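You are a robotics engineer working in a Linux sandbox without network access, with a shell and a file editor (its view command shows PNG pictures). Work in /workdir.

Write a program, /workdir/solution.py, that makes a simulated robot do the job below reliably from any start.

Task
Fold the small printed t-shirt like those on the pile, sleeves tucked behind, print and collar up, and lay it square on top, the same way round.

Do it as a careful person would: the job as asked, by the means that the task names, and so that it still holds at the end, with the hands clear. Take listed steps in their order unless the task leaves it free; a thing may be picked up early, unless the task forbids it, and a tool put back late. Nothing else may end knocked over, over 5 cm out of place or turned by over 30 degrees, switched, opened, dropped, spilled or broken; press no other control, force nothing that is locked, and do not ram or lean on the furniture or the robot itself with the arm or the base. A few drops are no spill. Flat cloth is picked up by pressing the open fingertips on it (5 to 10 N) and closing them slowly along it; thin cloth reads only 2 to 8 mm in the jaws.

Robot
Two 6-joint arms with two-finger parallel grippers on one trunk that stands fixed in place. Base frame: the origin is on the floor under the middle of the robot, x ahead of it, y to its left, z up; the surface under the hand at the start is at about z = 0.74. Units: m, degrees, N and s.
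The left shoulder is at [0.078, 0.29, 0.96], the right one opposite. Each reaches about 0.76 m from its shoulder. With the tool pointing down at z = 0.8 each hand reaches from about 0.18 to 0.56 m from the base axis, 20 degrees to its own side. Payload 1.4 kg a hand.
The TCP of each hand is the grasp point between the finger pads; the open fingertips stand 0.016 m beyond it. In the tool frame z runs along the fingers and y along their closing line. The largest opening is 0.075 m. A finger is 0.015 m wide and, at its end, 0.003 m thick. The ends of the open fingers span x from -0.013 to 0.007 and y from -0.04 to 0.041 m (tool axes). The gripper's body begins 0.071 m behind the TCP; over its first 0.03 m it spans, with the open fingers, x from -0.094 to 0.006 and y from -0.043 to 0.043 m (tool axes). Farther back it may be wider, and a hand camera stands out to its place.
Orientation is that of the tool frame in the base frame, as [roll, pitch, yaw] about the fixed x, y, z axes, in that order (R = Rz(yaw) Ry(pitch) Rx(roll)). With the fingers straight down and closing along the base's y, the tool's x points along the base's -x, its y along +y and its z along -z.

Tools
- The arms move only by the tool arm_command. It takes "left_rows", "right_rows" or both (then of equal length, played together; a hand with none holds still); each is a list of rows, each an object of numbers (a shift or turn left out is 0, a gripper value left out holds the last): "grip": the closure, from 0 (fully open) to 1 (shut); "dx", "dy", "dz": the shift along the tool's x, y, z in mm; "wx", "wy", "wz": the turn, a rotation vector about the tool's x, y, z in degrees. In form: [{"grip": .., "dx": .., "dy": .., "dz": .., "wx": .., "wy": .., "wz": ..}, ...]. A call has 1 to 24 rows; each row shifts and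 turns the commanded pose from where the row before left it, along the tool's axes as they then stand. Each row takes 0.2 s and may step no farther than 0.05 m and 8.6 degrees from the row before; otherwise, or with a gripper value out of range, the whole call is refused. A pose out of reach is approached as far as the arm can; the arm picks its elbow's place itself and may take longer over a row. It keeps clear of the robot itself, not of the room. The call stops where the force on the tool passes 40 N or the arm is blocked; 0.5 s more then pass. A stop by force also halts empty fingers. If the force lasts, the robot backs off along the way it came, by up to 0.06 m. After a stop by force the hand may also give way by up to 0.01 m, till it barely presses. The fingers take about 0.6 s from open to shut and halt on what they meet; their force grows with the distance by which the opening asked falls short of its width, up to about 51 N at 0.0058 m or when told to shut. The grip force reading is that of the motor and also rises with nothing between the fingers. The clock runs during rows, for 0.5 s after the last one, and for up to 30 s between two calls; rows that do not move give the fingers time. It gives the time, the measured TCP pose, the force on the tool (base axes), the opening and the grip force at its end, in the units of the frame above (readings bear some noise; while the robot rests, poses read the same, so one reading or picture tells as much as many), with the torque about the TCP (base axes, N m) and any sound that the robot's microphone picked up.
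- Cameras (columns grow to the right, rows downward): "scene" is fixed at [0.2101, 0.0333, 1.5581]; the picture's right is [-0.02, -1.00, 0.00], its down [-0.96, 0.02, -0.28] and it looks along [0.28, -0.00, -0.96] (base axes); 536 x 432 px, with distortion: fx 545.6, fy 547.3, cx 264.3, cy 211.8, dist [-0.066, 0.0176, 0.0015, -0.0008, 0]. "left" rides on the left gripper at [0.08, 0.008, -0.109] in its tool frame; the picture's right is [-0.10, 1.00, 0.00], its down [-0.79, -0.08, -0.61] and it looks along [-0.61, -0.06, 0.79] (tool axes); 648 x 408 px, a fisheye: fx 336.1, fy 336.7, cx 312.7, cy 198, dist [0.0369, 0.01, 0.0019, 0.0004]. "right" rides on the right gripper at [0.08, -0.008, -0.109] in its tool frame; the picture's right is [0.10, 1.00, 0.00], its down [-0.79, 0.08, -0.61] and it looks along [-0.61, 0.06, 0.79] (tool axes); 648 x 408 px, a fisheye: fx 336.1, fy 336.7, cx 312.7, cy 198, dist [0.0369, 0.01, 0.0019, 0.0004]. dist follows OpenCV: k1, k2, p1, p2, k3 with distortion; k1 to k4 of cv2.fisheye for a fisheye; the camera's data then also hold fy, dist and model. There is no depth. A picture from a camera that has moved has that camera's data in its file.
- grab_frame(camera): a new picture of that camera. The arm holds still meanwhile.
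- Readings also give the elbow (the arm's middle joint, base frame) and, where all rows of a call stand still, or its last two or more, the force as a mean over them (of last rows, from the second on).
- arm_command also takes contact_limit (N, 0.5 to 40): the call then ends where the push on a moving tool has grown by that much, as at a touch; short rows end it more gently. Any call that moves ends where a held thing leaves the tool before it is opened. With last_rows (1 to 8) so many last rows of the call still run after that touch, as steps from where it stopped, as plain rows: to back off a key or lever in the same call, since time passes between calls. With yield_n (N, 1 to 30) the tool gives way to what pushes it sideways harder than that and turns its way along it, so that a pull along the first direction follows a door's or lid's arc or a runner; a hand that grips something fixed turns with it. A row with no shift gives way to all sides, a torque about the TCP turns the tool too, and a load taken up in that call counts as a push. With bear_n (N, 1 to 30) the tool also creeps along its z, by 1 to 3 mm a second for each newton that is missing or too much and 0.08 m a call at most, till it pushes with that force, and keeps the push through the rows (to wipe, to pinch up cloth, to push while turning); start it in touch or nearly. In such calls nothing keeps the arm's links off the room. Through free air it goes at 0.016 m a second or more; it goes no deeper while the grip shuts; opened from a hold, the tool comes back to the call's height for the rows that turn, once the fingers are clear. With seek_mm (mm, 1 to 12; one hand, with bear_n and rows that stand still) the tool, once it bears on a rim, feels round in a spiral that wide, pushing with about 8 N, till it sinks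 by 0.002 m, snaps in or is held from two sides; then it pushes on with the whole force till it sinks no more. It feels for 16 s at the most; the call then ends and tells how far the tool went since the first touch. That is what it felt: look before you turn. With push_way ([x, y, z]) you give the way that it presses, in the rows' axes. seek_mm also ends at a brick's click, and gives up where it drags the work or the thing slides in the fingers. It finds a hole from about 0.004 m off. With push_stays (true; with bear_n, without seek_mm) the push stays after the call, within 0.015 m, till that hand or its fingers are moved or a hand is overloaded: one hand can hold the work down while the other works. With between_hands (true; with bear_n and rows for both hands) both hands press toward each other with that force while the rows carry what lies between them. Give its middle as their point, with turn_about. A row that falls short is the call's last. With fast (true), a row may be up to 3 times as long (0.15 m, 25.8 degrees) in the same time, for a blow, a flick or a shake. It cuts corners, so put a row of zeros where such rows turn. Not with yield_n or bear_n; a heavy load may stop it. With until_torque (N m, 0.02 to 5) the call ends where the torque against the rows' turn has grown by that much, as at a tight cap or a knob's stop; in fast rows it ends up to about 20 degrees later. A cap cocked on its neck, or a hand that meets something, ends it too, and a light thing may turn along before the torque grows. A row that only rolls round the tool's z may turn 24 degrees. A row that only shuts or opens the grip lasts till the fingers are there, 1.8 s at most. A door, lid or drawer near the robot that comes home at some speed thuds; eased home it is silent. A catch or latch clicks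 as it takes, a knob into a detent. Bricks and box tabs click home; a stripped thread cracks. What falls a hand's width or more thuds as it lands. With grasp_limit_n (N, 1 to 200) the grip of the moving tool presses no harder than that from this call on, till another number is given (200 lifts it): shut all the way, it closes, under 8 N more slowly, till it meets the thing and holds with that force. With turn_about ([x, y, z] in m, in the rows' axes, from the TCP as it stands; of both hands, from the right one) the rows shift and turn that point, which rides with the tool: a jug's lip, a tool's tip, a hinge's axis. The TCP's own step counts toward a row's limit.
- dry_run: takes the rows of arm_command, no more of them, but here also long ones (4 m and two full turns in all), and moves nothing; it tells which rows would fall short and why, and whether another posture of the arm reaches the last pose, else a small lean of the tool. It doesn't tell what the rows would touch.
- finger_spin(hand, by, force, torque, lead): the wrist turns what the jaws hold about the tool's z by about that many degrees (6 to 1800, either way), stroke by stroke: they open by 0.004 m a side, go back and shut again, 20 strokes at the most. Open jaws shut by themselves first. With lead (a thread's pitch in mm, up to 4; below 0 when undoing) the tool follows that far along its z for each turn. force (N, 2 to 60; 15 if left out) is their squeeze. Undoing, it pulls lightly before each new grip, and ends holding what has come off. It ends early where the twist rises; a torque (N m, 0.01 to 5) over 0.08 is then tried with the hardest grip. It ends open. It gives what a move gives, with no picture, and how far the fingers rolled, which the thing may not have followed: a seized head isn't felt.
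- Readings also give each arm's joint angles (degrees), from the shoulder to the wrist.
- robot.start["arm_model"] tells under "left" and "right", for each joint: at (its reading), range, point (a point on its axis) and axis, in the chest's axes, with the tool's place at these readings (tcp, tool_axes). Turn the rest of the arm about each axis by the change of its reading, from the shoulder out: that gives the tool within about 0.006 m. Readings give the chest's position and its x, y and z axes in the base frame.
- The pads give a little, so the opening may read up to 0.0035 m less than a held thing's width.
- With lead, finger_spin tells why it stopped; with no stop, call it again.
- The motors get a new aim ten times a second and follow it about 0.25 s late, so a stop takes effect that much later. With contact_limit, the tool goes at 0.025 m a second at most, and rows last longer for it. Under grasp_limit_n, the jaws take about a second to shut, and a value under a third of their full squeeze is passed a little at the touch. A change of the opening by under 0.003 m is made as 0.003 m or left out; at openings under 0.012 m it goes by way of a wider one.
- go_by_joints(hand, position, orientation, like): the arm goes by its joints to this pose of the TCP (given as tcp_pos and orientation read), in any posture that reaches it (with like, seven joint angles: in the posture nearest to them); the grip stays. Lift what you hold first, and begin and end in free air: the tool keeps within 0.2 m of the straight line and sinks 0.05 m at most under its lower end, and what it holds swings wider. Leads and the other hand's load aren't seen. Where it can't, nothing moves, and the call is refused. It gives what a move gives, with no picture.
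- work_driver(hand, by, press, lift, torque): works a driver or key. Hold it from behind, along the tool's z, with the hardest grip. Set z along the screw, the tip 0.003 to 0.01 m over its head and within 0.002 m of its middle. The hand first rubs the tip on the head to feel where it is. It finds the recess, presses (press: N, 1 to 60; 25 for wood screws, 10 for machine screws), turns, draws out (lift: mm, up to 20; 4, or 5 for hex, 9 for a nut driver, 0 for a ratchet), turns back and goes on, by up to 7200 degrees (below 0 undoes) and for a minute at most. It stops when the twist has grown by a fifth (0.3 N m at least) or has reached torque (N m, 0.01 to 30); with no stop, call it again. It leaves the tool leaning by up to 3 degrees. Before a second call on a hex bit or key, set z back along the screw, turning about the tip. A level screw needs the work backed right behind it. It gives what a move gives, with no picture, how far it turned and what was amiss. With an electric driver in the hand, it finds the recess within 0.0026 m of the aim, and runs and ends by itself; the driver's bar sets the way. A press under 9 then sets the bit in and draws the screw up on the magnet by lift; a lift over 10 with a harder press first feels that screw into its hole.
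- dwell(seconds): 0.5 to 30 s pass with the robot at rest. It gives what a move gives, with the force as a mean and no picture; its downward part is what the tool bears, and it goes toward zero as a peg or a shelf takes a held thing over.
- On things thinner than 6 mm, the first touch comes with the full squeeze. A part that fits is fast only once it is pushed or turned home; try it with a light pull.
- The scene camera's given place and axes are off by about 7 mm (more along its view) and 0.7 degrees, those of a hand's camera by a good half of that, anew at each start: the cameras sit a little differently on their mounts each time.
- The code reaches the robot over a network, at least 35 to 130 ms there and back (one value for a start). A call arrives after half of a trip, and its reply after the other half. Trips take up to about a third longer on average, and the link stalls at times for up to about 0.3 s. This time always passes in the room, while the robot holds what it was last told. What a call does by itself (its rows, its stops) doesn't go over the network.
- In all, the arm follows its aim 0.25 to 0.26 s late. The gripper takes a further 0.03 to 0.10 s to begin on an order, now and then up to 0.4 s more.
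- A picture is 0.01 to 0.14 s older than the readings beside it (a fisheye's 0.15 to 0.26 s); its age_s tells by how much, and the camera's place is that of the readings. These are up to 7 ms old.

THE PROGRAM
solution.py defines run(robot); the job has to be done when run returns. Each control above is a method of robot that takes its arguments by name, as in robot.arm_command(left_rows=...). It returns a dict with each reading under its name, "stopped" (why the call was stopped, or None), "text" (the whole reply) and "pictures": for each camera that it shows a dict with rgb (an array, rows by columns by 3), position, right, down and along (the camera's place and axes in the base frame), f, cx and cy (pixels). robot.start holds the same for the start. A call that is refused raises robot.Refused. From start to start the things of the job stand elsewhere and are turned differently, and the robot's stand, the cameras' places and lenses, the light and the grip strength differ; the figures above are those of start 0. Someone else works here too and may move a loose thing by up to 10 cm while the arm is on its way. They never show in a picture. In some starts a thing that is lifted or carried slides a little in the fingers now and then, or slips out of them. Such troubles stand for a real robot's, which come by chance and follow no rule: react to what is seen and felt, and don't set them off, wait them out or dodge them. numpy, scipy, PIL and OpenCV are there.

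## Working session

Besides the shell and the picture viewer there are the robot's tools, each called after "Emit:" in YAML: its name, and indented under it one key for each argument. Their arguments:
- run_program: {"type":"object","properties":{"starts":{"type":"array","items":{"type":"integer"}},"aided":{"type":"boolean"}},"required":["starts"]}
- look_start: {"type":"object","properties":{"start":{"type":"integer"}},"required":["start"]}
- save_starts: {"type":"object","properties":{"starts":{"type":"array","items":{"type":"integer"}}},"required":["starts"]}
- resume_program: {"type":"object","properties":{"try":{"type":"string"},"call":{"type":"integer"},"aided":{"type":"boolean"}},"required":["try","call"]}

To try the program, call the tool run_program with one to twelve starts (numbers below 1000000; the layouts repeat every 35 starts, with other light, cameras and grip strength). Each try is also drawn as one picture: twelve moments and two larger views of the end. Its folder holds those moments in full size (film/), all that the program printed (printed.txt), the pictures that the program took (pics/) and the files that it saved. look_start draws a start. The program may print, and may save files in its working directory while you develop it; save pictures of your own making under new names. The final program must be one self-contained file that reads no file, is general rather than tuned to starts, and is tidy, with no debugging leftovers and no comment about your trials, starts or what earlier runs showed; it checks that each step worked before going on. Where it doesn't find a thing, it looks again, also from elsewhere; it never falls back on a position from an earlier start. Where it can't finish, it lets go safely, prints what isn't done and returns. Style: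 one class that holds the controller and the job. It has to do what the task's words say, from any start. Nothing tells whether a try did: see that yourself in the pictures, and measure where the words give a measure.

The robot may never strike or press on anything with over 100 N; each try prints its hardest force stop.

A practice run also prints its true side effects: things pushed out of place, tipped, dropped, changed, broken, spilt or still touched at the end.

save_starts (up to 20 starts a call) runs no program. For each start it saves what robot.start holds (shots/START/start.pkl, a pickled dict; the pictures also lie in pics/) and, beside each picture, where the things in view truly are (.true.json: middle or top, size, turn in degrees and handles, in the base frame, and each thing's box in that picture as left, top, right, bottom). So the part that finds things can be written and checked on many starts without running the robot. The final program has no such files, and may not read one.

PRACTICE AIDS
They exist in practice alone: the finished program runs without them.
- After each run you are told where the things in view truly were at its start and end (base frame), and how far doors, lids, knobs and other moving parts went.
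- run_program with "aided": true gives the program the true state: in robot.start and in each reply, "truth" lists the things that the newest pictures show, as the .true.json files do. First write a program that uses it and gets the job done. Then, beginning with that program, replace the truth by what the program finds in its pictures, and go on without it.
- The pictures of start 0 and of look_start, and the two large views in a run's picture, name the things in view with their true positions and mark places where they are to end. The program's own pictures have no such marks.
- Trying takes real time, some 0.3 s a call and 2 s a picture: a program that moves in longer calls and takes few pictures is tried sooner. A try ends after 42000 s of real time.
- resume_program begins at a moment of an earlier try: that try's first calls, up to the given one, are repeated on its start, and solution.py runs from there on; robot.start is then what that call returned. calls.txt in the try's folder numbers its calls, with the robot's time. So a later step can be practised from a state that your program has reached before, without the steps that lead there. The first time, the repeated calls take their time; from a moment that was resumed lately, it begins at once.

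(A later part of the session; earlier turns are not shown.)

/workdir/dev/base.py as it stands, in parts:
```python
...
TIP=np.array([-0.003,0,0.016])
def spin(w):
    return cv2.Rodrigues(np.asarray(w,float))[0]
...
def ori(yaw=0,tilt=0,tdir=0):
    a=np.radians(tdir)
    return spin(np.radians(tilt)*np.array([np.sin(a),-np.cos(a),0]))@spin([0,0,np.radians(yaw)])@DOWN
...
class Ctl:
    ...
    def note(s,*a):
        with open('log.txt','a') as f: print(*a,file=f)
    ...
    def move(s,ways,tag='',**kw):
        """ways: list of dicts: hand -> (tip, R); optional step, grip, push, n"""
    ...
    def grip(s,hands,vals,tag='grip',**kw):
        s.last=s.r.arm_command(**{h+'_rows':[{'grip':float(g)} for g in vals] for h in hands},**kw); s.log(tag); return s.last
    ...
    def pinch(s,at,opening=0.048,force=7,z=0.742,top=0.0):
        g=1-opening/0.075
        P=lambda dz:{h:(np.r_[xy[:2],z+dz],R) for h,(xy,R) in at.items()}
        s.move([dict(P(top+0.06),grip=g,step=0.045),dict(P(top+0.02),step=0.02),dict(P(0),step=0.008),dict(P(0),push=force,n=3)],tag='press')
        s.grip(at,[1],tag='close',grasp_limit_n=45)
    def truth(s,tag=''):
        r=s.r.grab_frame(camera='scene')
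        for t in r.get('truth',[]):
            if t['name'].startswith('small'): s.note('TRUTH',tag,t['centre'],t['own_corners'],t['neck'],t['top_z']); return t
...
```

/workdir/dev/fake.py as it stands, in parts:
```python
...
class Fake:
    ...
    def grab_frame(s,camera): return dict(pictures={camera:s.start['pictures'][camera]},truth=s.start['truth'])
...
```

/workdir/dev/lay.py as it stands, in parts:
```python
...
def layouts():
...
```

View /workdir/dev/s1.png

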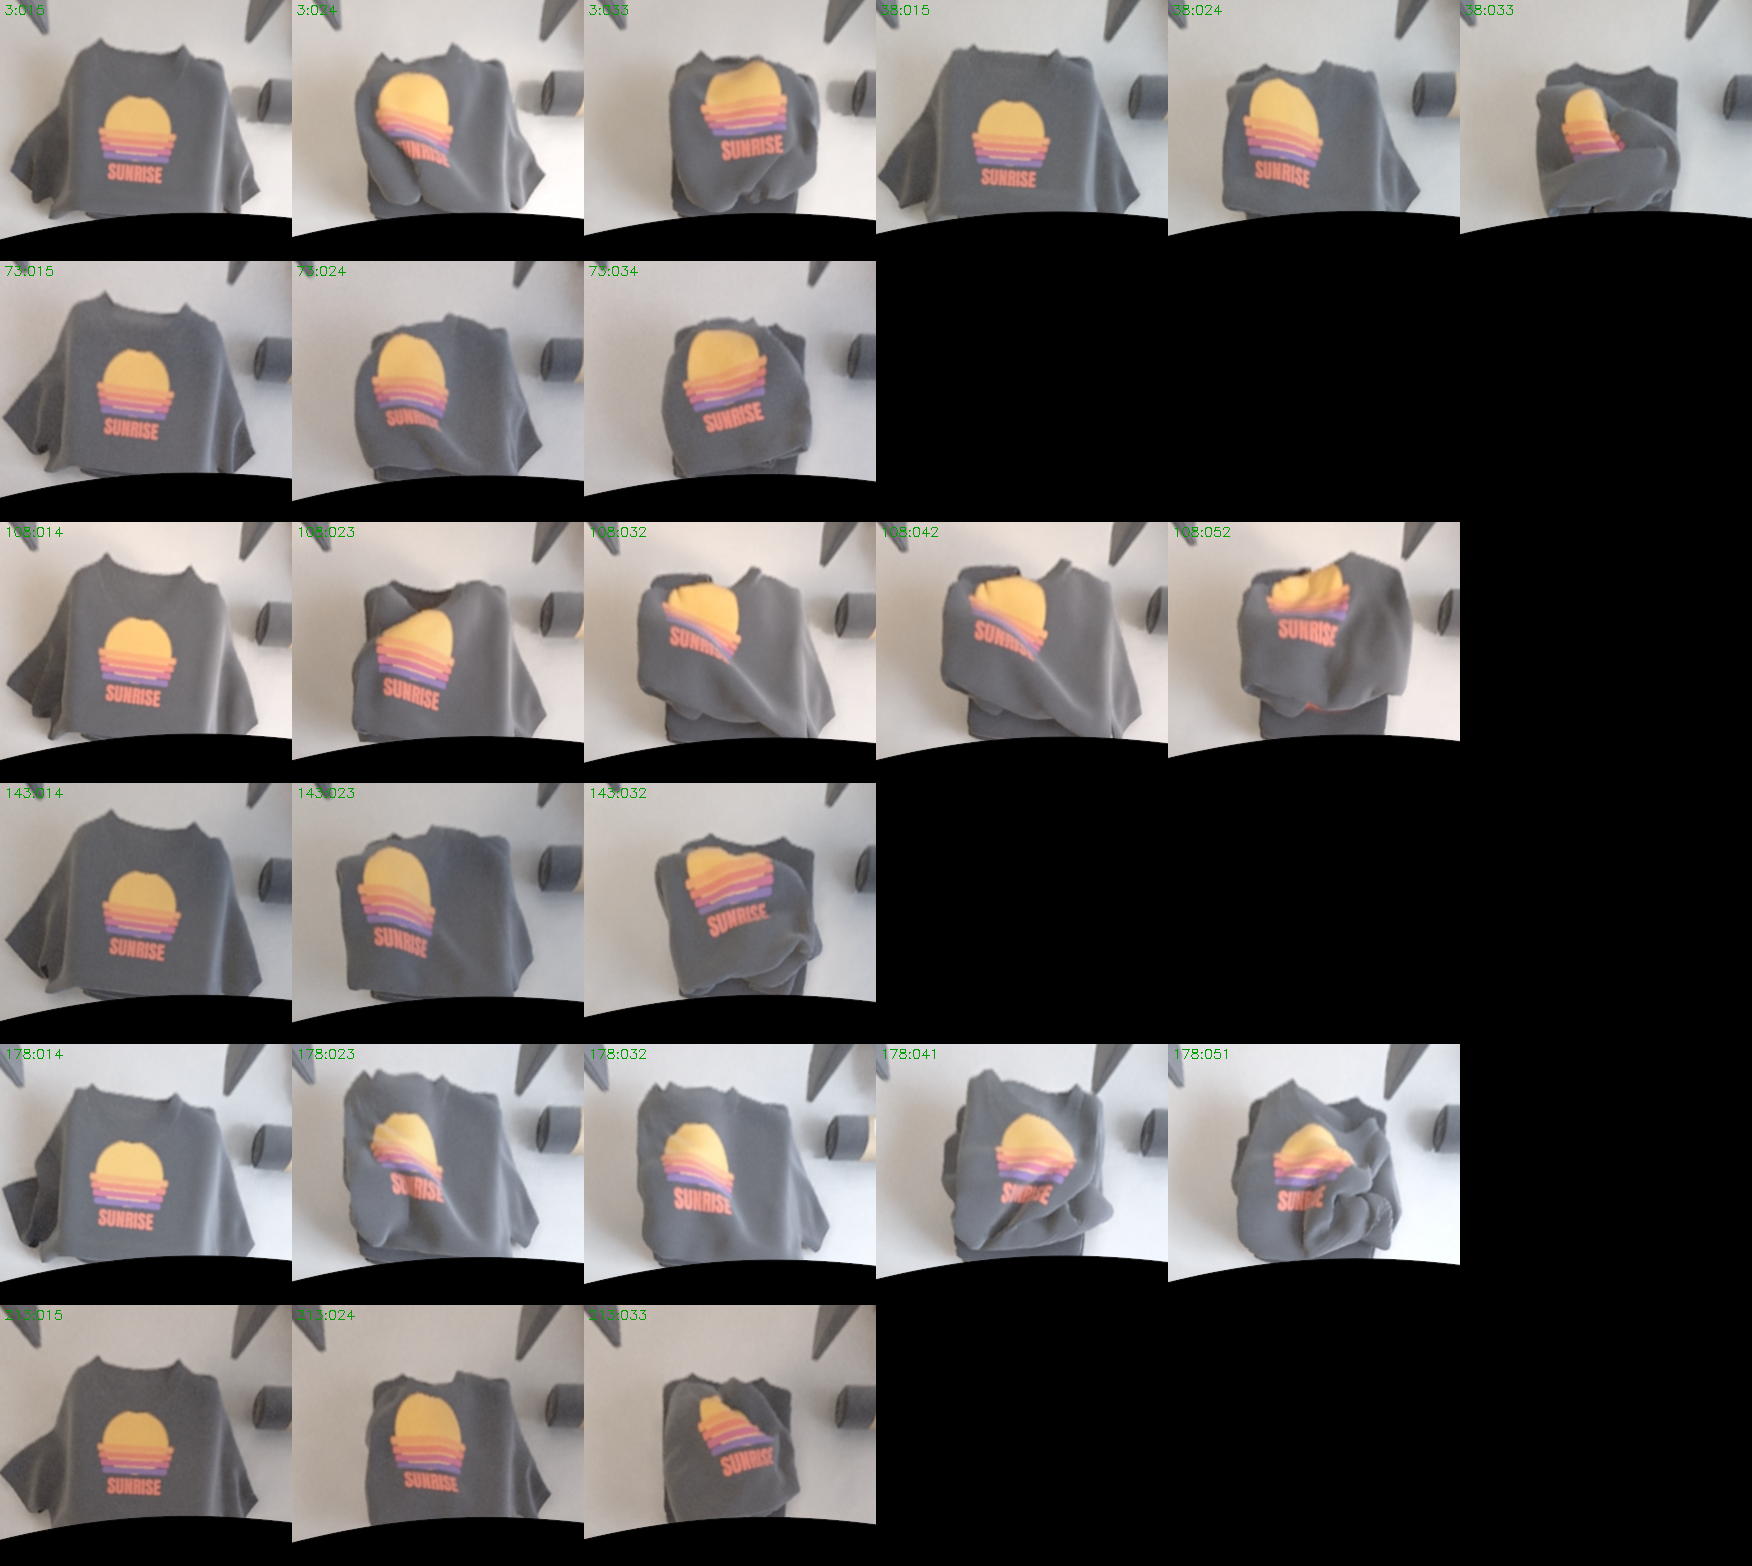

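View /workdir/dev/sheet.png

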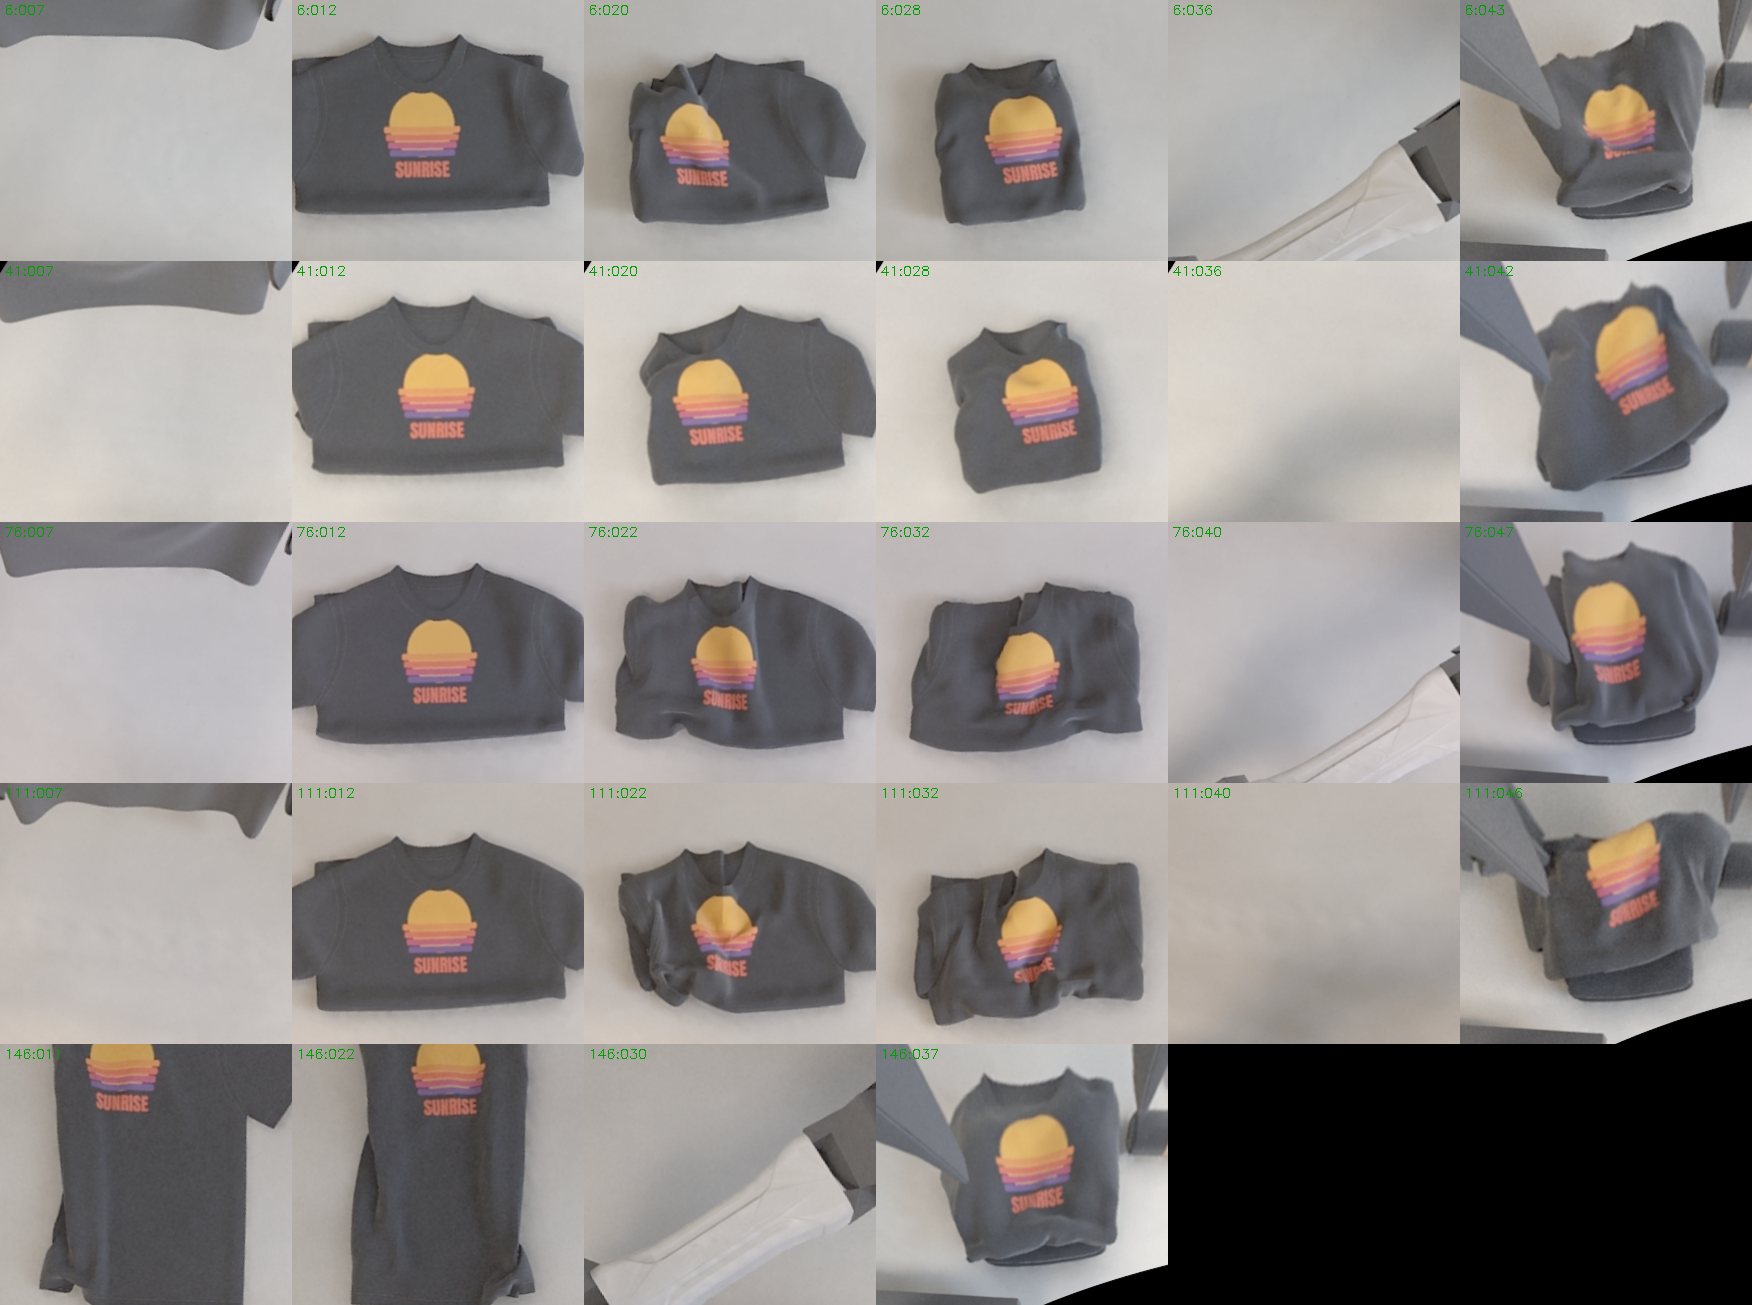

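```bash
cd /workdir; cat >> dev/base.py <<'EOF'
unit=lambda v:v/np.linalg.norm(v)
ang=lambda v:np.degrees(np.arctan2(v[1],v[0]))
way=lambda a:np.array([np.cos(np.radians(a)),np.sin(np.radians(a))])
class Fr:
    def __init__(s,o,a,z=0.742): s.a=a; s.eu=way(a); s.ev=way(a+90); s.o=np.array(o[:2],float); s.z=z
    def __call__(s,u,v): return s.o+u*s.eu+v*s.ev
    def mix(s,t,f): return Fr(s.o+f*(t.o-s.o),s.a+f*(t.a-s.a),s.z)
def lean(R,d,deg): return spin(np.radians(deg)*np.array([d[1],-d[0],0]))@R
def view_pose(target,yaw,dist=0.42,tilt=-10):
    R=ori(yaw,tilt,yaw); cam=target-dist*(R@[-0.4,0.03,0.916])
    return cam-R@(np.array([0.08,-0.008,-0.109])-TIP),R
EOF
python3 - <<'EOF'
import sys; sys.path.insert(0,'dev'); import lay
print('PILES=',[(round(P[0]['centre'][0],3),round(P[0]['centre'][1],3),P[0]['yaw']+90) for s,P,T in lay.layouts()],file=open('dev/piles.py','w'))
EOF
cat > dev/p9.py <<'EOF'
def run(robot):
    c=Ctl(robot); Z=0.742
    T=[t for t in robot.start['truth'] if t['name'].startswith('small')][0]
    no=int(os.getcwd().split('start')[-1]); fake='fake' in os.getcwd()
    V=dict(H1=0.24,H2=0.155,roll=20,v=0.08,pull=0.004,un=0.022,uf=0.39,rot=20,over=0.008,vh=0.064)
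    V.update(VARS.get(no,{})); c.note(V); v=V['v']
    a=ang(np.array(T['neck'][:2])-T['centre'][:2]); S=Fr(T['centre'][:2]-0.231*way(a),a)
    px,py,pa=PILES[no%35]; P=Fr(np.array([px,py])-0.115*way(pa),pa,0.803)
    BASE={h:np.array([0.06,0.3*sg]) for h,sg in SIDE.items()}
    ASIDE={h:([0.3,0.42*sg,1.0],ori(10*sg)) for h,sg in SIDE.items()}
    def view(tag):
        c.move([{'right':view_pose(np.r_[P(0.115,0),0.82],-45),'grip':0,'step':0.048}],tag='view')
        for t in robot.grab_frame(camera='right').get('truth',[]):
            if t['name'].startswith('small'): c.note('TRUTH',tag,t['centre'],t['own_corners'],t['neck'],t['top_z']); return t
    def up(hands,g=0.7):
        c.grip(hands,[g]); return {h:(c.goal[h][0]+[0,0,0.08],c.goal[h][1]) for h in hands}
    def grasp(h,p,a):
        d=p-BASE[h]; t=np.interp(np.linalg.norm(d),[0.44,0.57,0.65],[0,30,40])
        y=a+np.clip(ang(d)-a,-1,1)*min(abs(ang(d)-a),max(0,t-20))
        return ori(y,t,y)
    def tuck(F,D,sg,near,far,Hh,mix,over):
        uf=V['uf']
        while np.linalg.norm(F(uf,sg*v)-BASE[far])>0.655: uf-=0.005
        us={near:V['un'],far:uf}; R0={h:grasp(h,F(u,sg*v),F.a) for h,u in us.items()}
        y=F(V['un'],sg*v)[1]*SIDE[far]; need=np.interp(y,[0.0,0.1],[0,35])
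        R0[near]=ori(F.a,np.interp(F(V['un'],sg*v)[0],[0.22,0.29],[-20,0]),F.a)
        side=lambda G:SIDE[far]*G.ev
        if need>8:
            c.move([{far:ASIDE[far],near:(np.r_[F(V['un'],sg*v),0.86],R0[near]),'step':0.048}],tag='over')
            c.pinch({near:(F(V['un'],sg*v),R0[near])})
            c.move([{near:(np.r_[F(V['un'],sg*v),Z+0.01],lean(R0[near],side(F),need)),far:(np.r_[F(uf,sg*v)+0.08*side(F),0.88],R0[far]),'step':0.048}],tag='lean')
            c.pinch({far:(F(uf,sg*v),R0[far])})
        else:
            c.move([{h:(np.r_[F(u,sg*v+0.06*SIDE[h]),0.88],R0[h]) for h,u in us.items()}],tag='over')
            c.pinch({h:(F(u,sg*v),R0[h]) for h,u in us.items()})
        def f(G,d,z,r,pull=1,**k):
            w={}
            for h,u in us.items():
                p=G(u+pull*V['pull']*(1 if h==far else -1),sg*(v+d)); R=spin([0,0,np.radians(G.a-F.a)])@R0[h]
                l=-sg*SIDE[far]*r*V['roll']
                if h==near: l=max(l,np.interp(p[1]*SIDE[far]-0.003*G.a*SIDE[far],[-0.1,0.0,0.1],[-35,0,35]))
                w[h]=(np.r_[p,Z+z],lean(R,side(G),l))
            return dict(w,**k)
        M=F.mix(D,mix); back=Hh-0.03
        c.move([f(F,-0.025,0.06,0.3,step=0.03),f(F.mix(M,0.5),-0.6*back,Hh*0.9,0.7,step=0.035),f(M,-back,Hh,1,step=0.035),f(M,-back,Hh,1,n=1)],tag='lift'); c.truth('hang')
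        c.move([f(M,-back+0.01,Hh-0.025,1,step=0.02),f(D,-0.045,0.075,1,step=0.022),f(D,over-0.012,0.03,1,step=0.02),f(D,over,0.018,1,step=0.02)],tag='lay')
        c.move([up(H),dict(ASIDE,step=0.048)],tag='aside'); return c.truth('tucked')
    sg=-1 if S(0.2,0)[1]>-0.012 else 1; far,near=('left','right')[::sg]
    D=Fr([0.235,-sg*0.035],sg*V['rot'])
    if sg<0:
        gap=min((P(u,0.095)-D(0,-v))@-D.ev for u in (0,0.23))
        if gap<0.06: D=Fr(D.o+[0,0.06-gap],D.a)
    T=tuck(S,D,sg,near,far,V['H1'],1,0.0)
    F=D
    if not fake:
        k=np.array(T['own_corners'])[:,:2]; n=np.array(T['neck'][:2]); a=ang(n-k[0 if sg<0 else 1])-sg*np.degrees(np.arctan2(0.1665,0.435)); F=Fr(k[0 if sg<0 else 1]+sg*0.1665*way(a+90),a)
    T=tuck(F,F,-sg,near,far,V['H2'],1,V['over'])
    if not fake: n=np.array(T['neck'][:2]); a=ang(n-T['centre'][:2]); F=Fr(n-0.432*way(a),a)
    R=lambda G,h:ori(G.a-SIDE[h]*90,33,G.a-SIDE[h]*90); u=0.218; vh=V['vh']
    f=lambda G,u,z,w=vh+0.003,**k: dict({h:(np.r_[G(u,s*w),G.z+z],R(G,h)) for h,s in SIDE.items()},**k)
    c.move([f(F,u,0.15,vh+0.04,step=0.048)],tag='over')
    c.pinch({h:(F(u,s*vh),R(F,h)) for h,s in SIDE.items()})
    L=0.215; D=P
    while np.linalg.norm(D(L+0.025,vh)-BASE['left'])>0.775: D=Fr(D(0,0.003),D.a,D.z)
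    c.move([f(F,u+0.01,0.12,step=0.03),f(F,u+0.02,L+0.10),f(D,L+0.025,L+0.04,step=0.035),f(D,L+0.025,L+0.035,n=2)],tag='lift')
    c.move([f(D,L+0.025,L,step=0.02),f(D,0.035,0.035,step=0.025),f(D,0.015,0.025,step=0.02)],tag='lay')
    c.move([up(H),dict(left=([0.38,0.15,1.0],ori(-20)),right=(np.r_[P(0.12,-0.05),1.0],ori(P.a+30)),step=0.048)],tag='aside'); view('laid')
    off=(D.o-P.o)@P.ev
    if off>0.015:
        p=D(0.105,-0.06); Rr=ori(P.a-90*0,0)
        c.pinch({'right':(p,Rr)},z=0.812,opening=0.04)
        c.move([{'right':(np.r_[p,0.822],Rr),'step':0.01},{'right':(np.r_[p-off*P.ev,0.822],Rr),'step':0.012}],tag='drag')
        c.move([up(['right'])],tag='up'); view('dragged')
VARS={3:{},38:dict(H1=0.30,roll=0),73:dict(H1=0.19,roll=35),0:dict(H2=0.175),35:dict(rot=12,v=0.085,over=0.015),6:{},41:dict(roll=35,H2=0.14,pull=0.008),
 8:{},14:dict(H1=0.30),24:dict(un=0.035),5:dict(H1=0.19),22:dict(roll=0)}
EOF
cat dev/base.py dev/piles.py dev/p9.py > solution.py; python3 dev/fake.py 3 38 73 0 35 6 41 8 14 24 5 22 | cut -c1-420
```

```text
3 cpu 1.9 sim 56.0 [] ['press@5 arm19(0.2) body24(0.9) z37', 'lift@9 arm20(0.0) body36(0.0) z37']
38 cpu 1.7 sim 57.0 [] ['press@5 arm19(0.2) body24(0.9) z37', 'lift@9 arm19(0.2) body36(0.0) z37']
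73 cpu 1.4 sim 55.4 [] ['press@5 arm19(0.2) body24(0.9) z37', 'lift@9 arm20(0.0) body36(0.0) z37']
0 cpu 1.7 sim 56.8 ['short left [ 0.569 -0.279  1.058] [-0.004  0.004 -0.001]', 'short left [ 0.569 -0.279  1.055] [-0.004  0.004 -0.001]', 'short left [ 0.569 -0.279  1.053] [-0.004  0.004 -0.001]', 'short left [ 0.569 -0.279  1.035] [-0.003  0.003 -0.001]'] []
35 cpu 1.7 sim 56.8 ['short left [ 0.569 -0.279  1.058] [-0.004  0.004 -0.001]', 'short left [ 0.569 -0.279  1.055] [-0.004  0.004 -0.001]', 'short left [ 0.569 -0.279  1.053] [-0.004  0.004 -0.001]', 'short left [ 0.569 -0.279  1.035] [-0.003  0.003 -0.001]'] []
6 cpu 1.7 sim 64.6 [] ['lay@56 arm46(0.9) body-2(0.9) z87', 'aside@62 arm14(0.1) body15(0.0) z124']
41 cpu 1.6 sim 64.8 [] ['lay@56 arm46(0.9) body-2(0.9) z87', 'aside@62 arm14(0.1) body15(0.0) z124']
8 cpu 1.8 sim 70.3 ['short left [ 0.556 -0.291  1.058] [-0.003  0.004 -0.001]', 'short left [ 0.556 -0.291  1.055] [-0.003  0.003 -0.001]', 'short left [ 0.556 -0.291  1.053] [-0.003  0.003 -0.001]', 'short left [ 0.556 -0.291  1.035] [-0.003  0.003 -0.001]'] []
14 cpu 2.0 sim 71.3 ['short left [ 0.536 -0.306  1.058] [-0.003  0.003 -0.001]', 'short left [ 0.536 -0.306  1.055] [-0.003  0.003 -0.001]', 'short left [ 0.536 -0.306  1.053] [-0.003  0.003 -0.001]'] ['press@5 arm-7(0.3) body59(1.0) z37', 'lift@10 arm9(0.6) body59(0.0) z55']
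24 cpu 1.6 sim 56.8 [] ['lift@9 arm23(0.2) body41(0.0) z46', 'lay@50 arm34(1.0) body-12(1.0) z134', 'aside@54 arm16(0.1) body-12(0.0) z135']
5 cpu 1.5 sim 55.6 [] []
22 cpu 1.7 sim 66.2 ['short left [ 0.603 -0.248  1.058] [-0.004  0.004 -0.001]', 'short left [ 0.603 -0.248  1.055] [-0.004  0.004 -0.001]', 'short left [ 0.603 -0.248  1.053] [-0.004  0.004 -0.001]', 'short left [ 0.603 -0.248  1.035] [-0.003  0.003 -0.001]'] ['press@5 arm9(0.2) body59(0.9) z37', 'lift@9 arm5(0.2) body64(0.0) z37']
```

```bash
cd /workdir && ls dev runs | head -120 && cat dev/base.py
```

```text
dev:
base.py
coll.pkl
coll.py
coll2.py
fake.py
fric.py
geo.py
kin.py
lay.py
m_a.png
m_b.png
m_c.png
mont.py
mont2.py
multi.py
p1.py
p2.py
p3.py
p4.py
p5.py
p6.py
p7.py
p8.py
p9.py
piles.py
s1.png
sheet.png
sheet.py
steps.py
stiff.py
t_right_a.png
t_right_b.png
t_right_c.png
t_scene_a.png
t_scene_b.png
t_scene_c.png
tops.py

runs:
002_start1
004_start0
005_start0
006_start0
006_start3
006_start6
006_start7
007_start1
007_start12
007_start15
007_start16
007_start19
007_start2
007_start21
007_start24
007_start29
007_start30
007_start6
007_start7
008_start0
008_start41
008_start6
009_start111
009_start146
009_start181
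009_start216
009_start251
009_start41
009_start6
009_start76
010_start0
010_start1
010_start2
010_start3
010_start6
010_start7
011_start111
011_start146
011_start181
011_start216
011_start251
011_start286
011_start321
011_start356
011_start41
011_start6
011_start76
012_start108
012_start111
012_start143
012_start146
012_start178
012_start213
012_start3
012_start38
012_start41
012_start6
012_start73
012_start76
import time, json, os
import cv2
import numpy as np
from scipy.spatial.transform import Rotation as Rot
DOWN=np.diag([-1.,1,-1])
H=('left','right'); SIDE={'left':1,'right':-1}
JOINTS=[0,1,3,4,5,6]
LAG=np.radians([0.3,1.0,1.0,1.9,1.0,1.3]); KJ=np.array([80,80,80,12,12,12.])
MARGIN=np.radians([[5,5],[8,8],[9,6],[6,6],[6,6],[6,6]])
TIP=np.array([-0.003,0,0.016])
def spin(w):
    return cv2.Rodrigues(np.asarray(w,float))[0]
def unspin(R):
    return cv2.Rodrigues(R)[0].ravel()
def ori(yaw=0,tilt=0,tdir=0):
    a=np.radians(tdir)
    return spin(np.radians(tilt)*np.array([np.sin(a),-np.cos(a),0]))@spin([0,0,np.radians(yaw)])@DOWN
class Arm:
    def __init__(s, model, chest=(0,0,0.96)):
        s.at=np.radians(np.array(model['at'])[JOINTS]); rng=np.radians(np.array(model['range'])[JOINTS])
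        s.lo=rng[:,0]+MARGIN[:,0]; s.hi=rng[:,1]-MARGIN[:,1]
        s.pt=np.array(model['point'])[JOINTS]+chest; ax=np.array(model['axis'])[JOINTS]; s.ax=ax/np.linalg.norm(ax,axis=1)[:,None]
        s.R0=spin(unspin(np.array(model['tool_axes']).T)); s.tip=np.array(model['tcp'])+chest+s.R0@TIP
    def fk(s,q):
        R=np.eye(3); t=np.zeros(3); P=np.empty((6,3));A=np.empty((6,3))
        for i,(a,p,d) in enumerate(zip(s.ax,s.pt,q-s.at)):
            P[i]=R@p+t; A[i]=R@a; Q=spin(a*d)
            t=t+R@(p-Q@p); R=R@Q
        x=R@s.tip+t
        return x,R@s.R0,np.vstack([np.cross(A,x-P).T,A.T])
    def ik(s,p,R,q,it=40):
        q=np.clip(q,s.lo,s.hi); w=np.array([1,1,1,0.02,0.02,0.02])
        for _ in range(it):
            x,Q,J0=s.fk(q)
            e=list(w*np.r_[p-x,Rot.from_matrix(R@Q.T).as_rotvec()]); J=list(J0*w[:,None])
            for r in (HULL-TIP)@Q.T:
                a=x+r
                for depth,way in obstacles(a):
                    if depth>0: e.append(0.3*depth); J.append(0.3*(way@J0[:3]+np.cross(r,way)@J0[3:]))
            e=np.array(e); J=np.array(J)
            free=np.ones(6,bool); dq=np.zeros(6)
            for _ in range(4):
                Jf=J[:,free]
                dq[free]=np.linalg.solve(Jf.T@Jf+1e-4*np.eye(free.sum()),Jf.T@(e-J[:,~free]@dq[~free]))
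                over=free&((q+dq<s.lo-1e-9)|(q+dq>s.hi+1e-9))
                if not over.any(): break
                dq[over]=np.clip(q+dq,s.lo,s.hi)[over]-q[over]; free&=~over
            m=np.abs(dq).max(); q=np.clip(q+dq*min(1,0.25/max(m,1e-9)),s.lo,s.hi)
            if m<4e-4: break
        return q
HULL=np.array([[.1,.02,-.12],[.1,-.02,-.12],[0,.06,-.055],[0,-.06,-.055],[-.095,.058,-.06],[-.095,-.058,-.06],[0,.04,-.14],[0,-.04,-.14]])
def obstacles(a):
    yield 0.768-a[2],np.array([0,0,1.])
    d=np.array([0.185-a[0],0.46-abs(a[1]),0.882-a[2]]); k=d.argmin()
    yield d[k],np.eye(3)[k]*(np.sign(a[1]) if k==1 else 1)
    r=np.array([a[0]-0.055,a[1]-0.3*np.sign(a[1]),0]); n=np.linalg.norm(r)
    if a[2]<1.05: yield 0.085-n,r/n
class Ctl:
    def __init__(s,robot):
        s.r=robot; s.last=robot.start; s.t0=time.time()
        m=robot.start['arm_model'] if 'arm_model' in robot.start else ARMS()
        s.arm={h:Arm(m[h]) for h in H}; s.cmd={}; s.goal={}; s.q={}; s.slack={}; s.push={}
        s.sync()
    def sync(s):
        for h in H:
            s.cmd[h]=s.goal[h]=s.pose(h); s.q[h]=np.radians(np.array(s.last[h+'_joint angles'])[JOINTS]); s.slack[h]=np.zeros(6); s.push[h]=0.
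    def pose(s,h):
        R=Rot.from_euler('xyz',s.last[h+'_orientation'],degrees=True).as_matrix()
        return np.array(s.last[h+'_tcp_pos'],float)+R@TIP,R
    def note(s,*a):
        with open('log.txt','a') as f: print(*a,file=f)
    def log(s,tag):
        o=f"{tag:7s} t={s.last['time']} r={time.time()-s.t0:.0f}"
        rec={'tag':tag,'t':s.last['time']}
        for h in H:
            p,R=s.pose(h); c,C=s.goal[h]
            o+=" | %.3f %.3f %.3f e(%d %d %d) Fz%.0f o%.1f g%d"%(*p,*np.round((p-c)*1000),s.last[h+'_force'][2],1000*s.last[h+'_opening'],s.last[h+'_grip_force'])
            rec[h]=dict(p=p.tolist(),R=R.tolist(),c=np.asarray(s.cmd[h][0]).tolist(),C=s.cmd[h][1].tolist(),g=np.asarray(c).tolist(),q=s.last[h+'_joint angles'],F=s.last[h+'_force'],T=s.last[h+'_torque'])
        extra=[l for l in s.last['text'].split('\n') if not l.startswith(('left_','right_','time','chest','left joints','right joints','stops so'))]
        if extra: o+='\n      ! '+' | '.join(extra).replace('out of reach, approached as far as the arm can','OOR')[:260]
        s.note(o)
        with open('rec.jsonl','a') as f: print(json.dumps(rec),file=f)
    def command(s,h,p,R,push):
        q=s.arm[h].ik(p,R,s.q[h])
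        s.slack[h]=np.clip(s.slack[h]+(q-s.q[h])/np.radians(0.8),-1,1); s.q[h]=q
        x,Q,J=s.arm[h].fk(q)
        if np.linalg.norm(x-p)>0.004: s.note('      short',h,p.round(3),(x-p).round(3))
        give=-J[2]*push/KJ
        if push>0: s.slack[h]=np.clip(s.slack[h]+(give+J[2]*s.push[h]/KJ)/np.radians(0.8),-1,1)
        s.push[h]=push
        return s.arm[h].fk(q+LAG*s.slack[h]+give)[:2]
    def move(s,ways,tag='',**kw):
        """ways: list of dicts: hand -> (tip, R); optional step, grip, push, n"""
        hands=[h for h in H if any(h in w for w in ways)]
        rows={h:[] for h in hands}
        for w in ways:
            a={h:s.goal[h] for h in hands}; b={h:(np.asarray(w[h][0],float),w[h][1]) if h in w else a[h] for h in hands}
            turn={h:Rot.from_matrix(a[h][1].T@b[h][1]).as_rotvec() for h in hands}
            n=max([w.get('n',1)]+[int(np.ceil(max(np.linalg.norm(b[h][0]-a[h][0])/w.get('step',0.04),np.degrees(np.linalg.norm(turn[h]))/7)-1e-6)) for h in hands])
            p0=dict(s.push)
            for i in range(1,n+1):
                f=i/n; nxt={}
                for h in hands:
                    x,Q=s.command(h,a[h][0]+f*(b[h][0]-a[h][0]),a[h][1]@spin(f*turn[h]),p0[h]+f*(w.get('push',0)-p0[h]))
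                    p,R=s.cmd[h]; nxt[h]=(p-R@TIP,R,x-Q@TIP-(p-R@TIP),Rot.from_matrix(R.T@Q).as_rotvec()); s.cmd[h]=(x,Q)
                m=max(int(max(np.linalg.norm(v[2])/0.0495,np.degrees(np.linalg.norm(v[3]))/8.5))+1 for v in nxt.values())
                for h,(p,R,d,t) in nxt.items():
                    for k in range(m):
                        row=dict(zip(('dx','dy','dz','wx','wy','wz'),map(float,np.r_[(R@spin(t*k/m)).T@d*1000/m,np.degrees(t)/m])))
                        if 'grip' in w: row['grip']=float(w['grip'])
                        rows[h].append(row)
            for h in hands: s.goal[h]=b[h]
        N=len(rows[hands[0]])
        for a in range(0,N,24):
            s.last=s.r.arm_command(**{h+'_rows':rows[h][a:a+24] for h in hands},**kw)
            if s.last['stopped'] or a+24>=N or 'out of reach' in s.last['text']: s.log(tag)
            if s.last['stopped'] or 'out of reach' in s.last['text']: s.sync(); break
        return s.last
    def grip(s,hands,vals,tag='grip',**kw):
        s.last=s.r.arm_command(**{h+'_rows':[{'grip':float(g)} for g in vals] for h in hands},**kw); s.log(tag); return s.last
    def snap(s,cam='scene'):
        r=s.r.grab_frame(camera=cam); return r['pictures'][cam]
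    def pinch(s,at,opening=0.048,force=7,z=0.742,top=0.0):
        g=1-opening/0.075
        P=lambda dz:{h:(np.r_[xy[:2],z+dz],R) for h,(xy,R) in at.items()}
        s.move([dict(P(top+0.06),grip=g,step=0.045),dict(P(top+0.02),step=0.02),dict(P(0),step=0.008),dict(P(0),push=force,n=3)],tag='press')
        s.grip(at,[1],tag='close',grasp_limit_n=45)
    def truth(s,tag=''):
        r=s.r.grab_frame(camera='scene')
        for t in r.get('truth',[]):
            if t['name'].startswith('small'): s.note('TRUTH',tag,t['centre'],t['own_corners'],t['neck'],t['top_z']); return t
def ARMS():
    m={'left': {'at': [28.85, 11.48, 0.0, 90.04, 78.22, 90.52, 28.08], 'range': [[-148.0, 173.0], [-88.0, 118.0], [0.0, 0.0], [2.0, 175.0], [-88.0, 88.0], [2.0, 178.0], [-118.0, 118.0]], 'point': [[0.06, 0.3, -0.0409], [0.0775, 0.2903, 0.0], [0.0775, 0.2903, 0.0], [0.1235, 0.265, 0.2587], [0.3443, 0.1434, 0.2686], [0.3792, 0.1242, 0.1948], [0.3449, 0.1434, 0.1593]], 'axis': [[0.0, 0.0, -1.0], [0.4825, 0.8759, 0.0], [0.0, 0.0, 0.0], [0.4825, 0.8759, 0.0], [0.4825, 0.8759, 0.0], [0.8759, -0.4825, 0.0046], [-0.0084, -0.0057, 0.9999]], 'tcp': [0.302, 0.1448, 0.0279], 'tool_axes': [[-0.9999, 0.0135, -0.0083], [0.0135, 0.9999, 0.0058], [0.0084, 0.0057, -0.9999]]}, 'right': {'at': [34.91, 21.93, 0.0, 85.04, 73.0, 90.18, 33.99], 'range': [[-148.0, 173.0], [-88.0, 118.0], [0.0, 0.0], [2.0, 175.0], [-88.0, 88.0], [2.0, 178.0], [-118.0, 118.0]], 'point': [[0.06, -0.3, -0.0409], [0.0764, -0.2885, 0.0], [0.0764, -0.2885, 0.0], [0.1572, -0.2321, 0.2449], [0.3637, -0.088, 0.2308], [0.3962, -0.0654, 0.1568], [0.3639, -0.088, 0.1215]], 'axis': [[0.0, 0.0, 1.0], [-0.5723, 0.82, 0.0], [0.0, 0.0, 0.0], [-0.5723, 0.82, 0.0], [-0.5723, 0.82, 0.0], [-0.82, -0.5723, -0.0006], [0.0023, -0.0023, -1.0]], 'tcp': [0.3202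, -0.0891, -0.0096], 'tool_axes': [[-0.9999, -0.0162, -0.0023], [-0.0162, 0.9999, -0.0023], [0.0023, -0.0023, -1.0]]}}
    return m
unit=lambda v:v/np.linalg.norm(v)
ang=lambda v:np.degrees(np.arctan2(v[1],v[0]))
way=lambda a:np.array([np.cos(np.radians(a)),np.sin(np.radians(a))])
class Fr:
    def __init__(s,o,a,z=0.742): s.a=a; s.eu=way(a); s.ev=way(a+90); s.o=np.array(o[:2],float); s.z=z
    def __call__(s,u,v): return s.o+u*s.eu+v*s.ev
    def mix(s,t,f): return Fr(s.o+f*(t.o-s.o),s.a+f*(t.a-s.a),s.z)
def lean(R,d,deg): return spin(np.radians(deg)*np.array([d[1],-d[0],0]))@R
def view_pose(target,yaw,dist=0.42,tilt=-10):
    R=ori(yaw,tilt,yaw); cam=target-dist*(R@[-0.4,0.03,0.916])
    return cam-R@(np.array([0.08,-0.008,-0.109])-TIP),R
```

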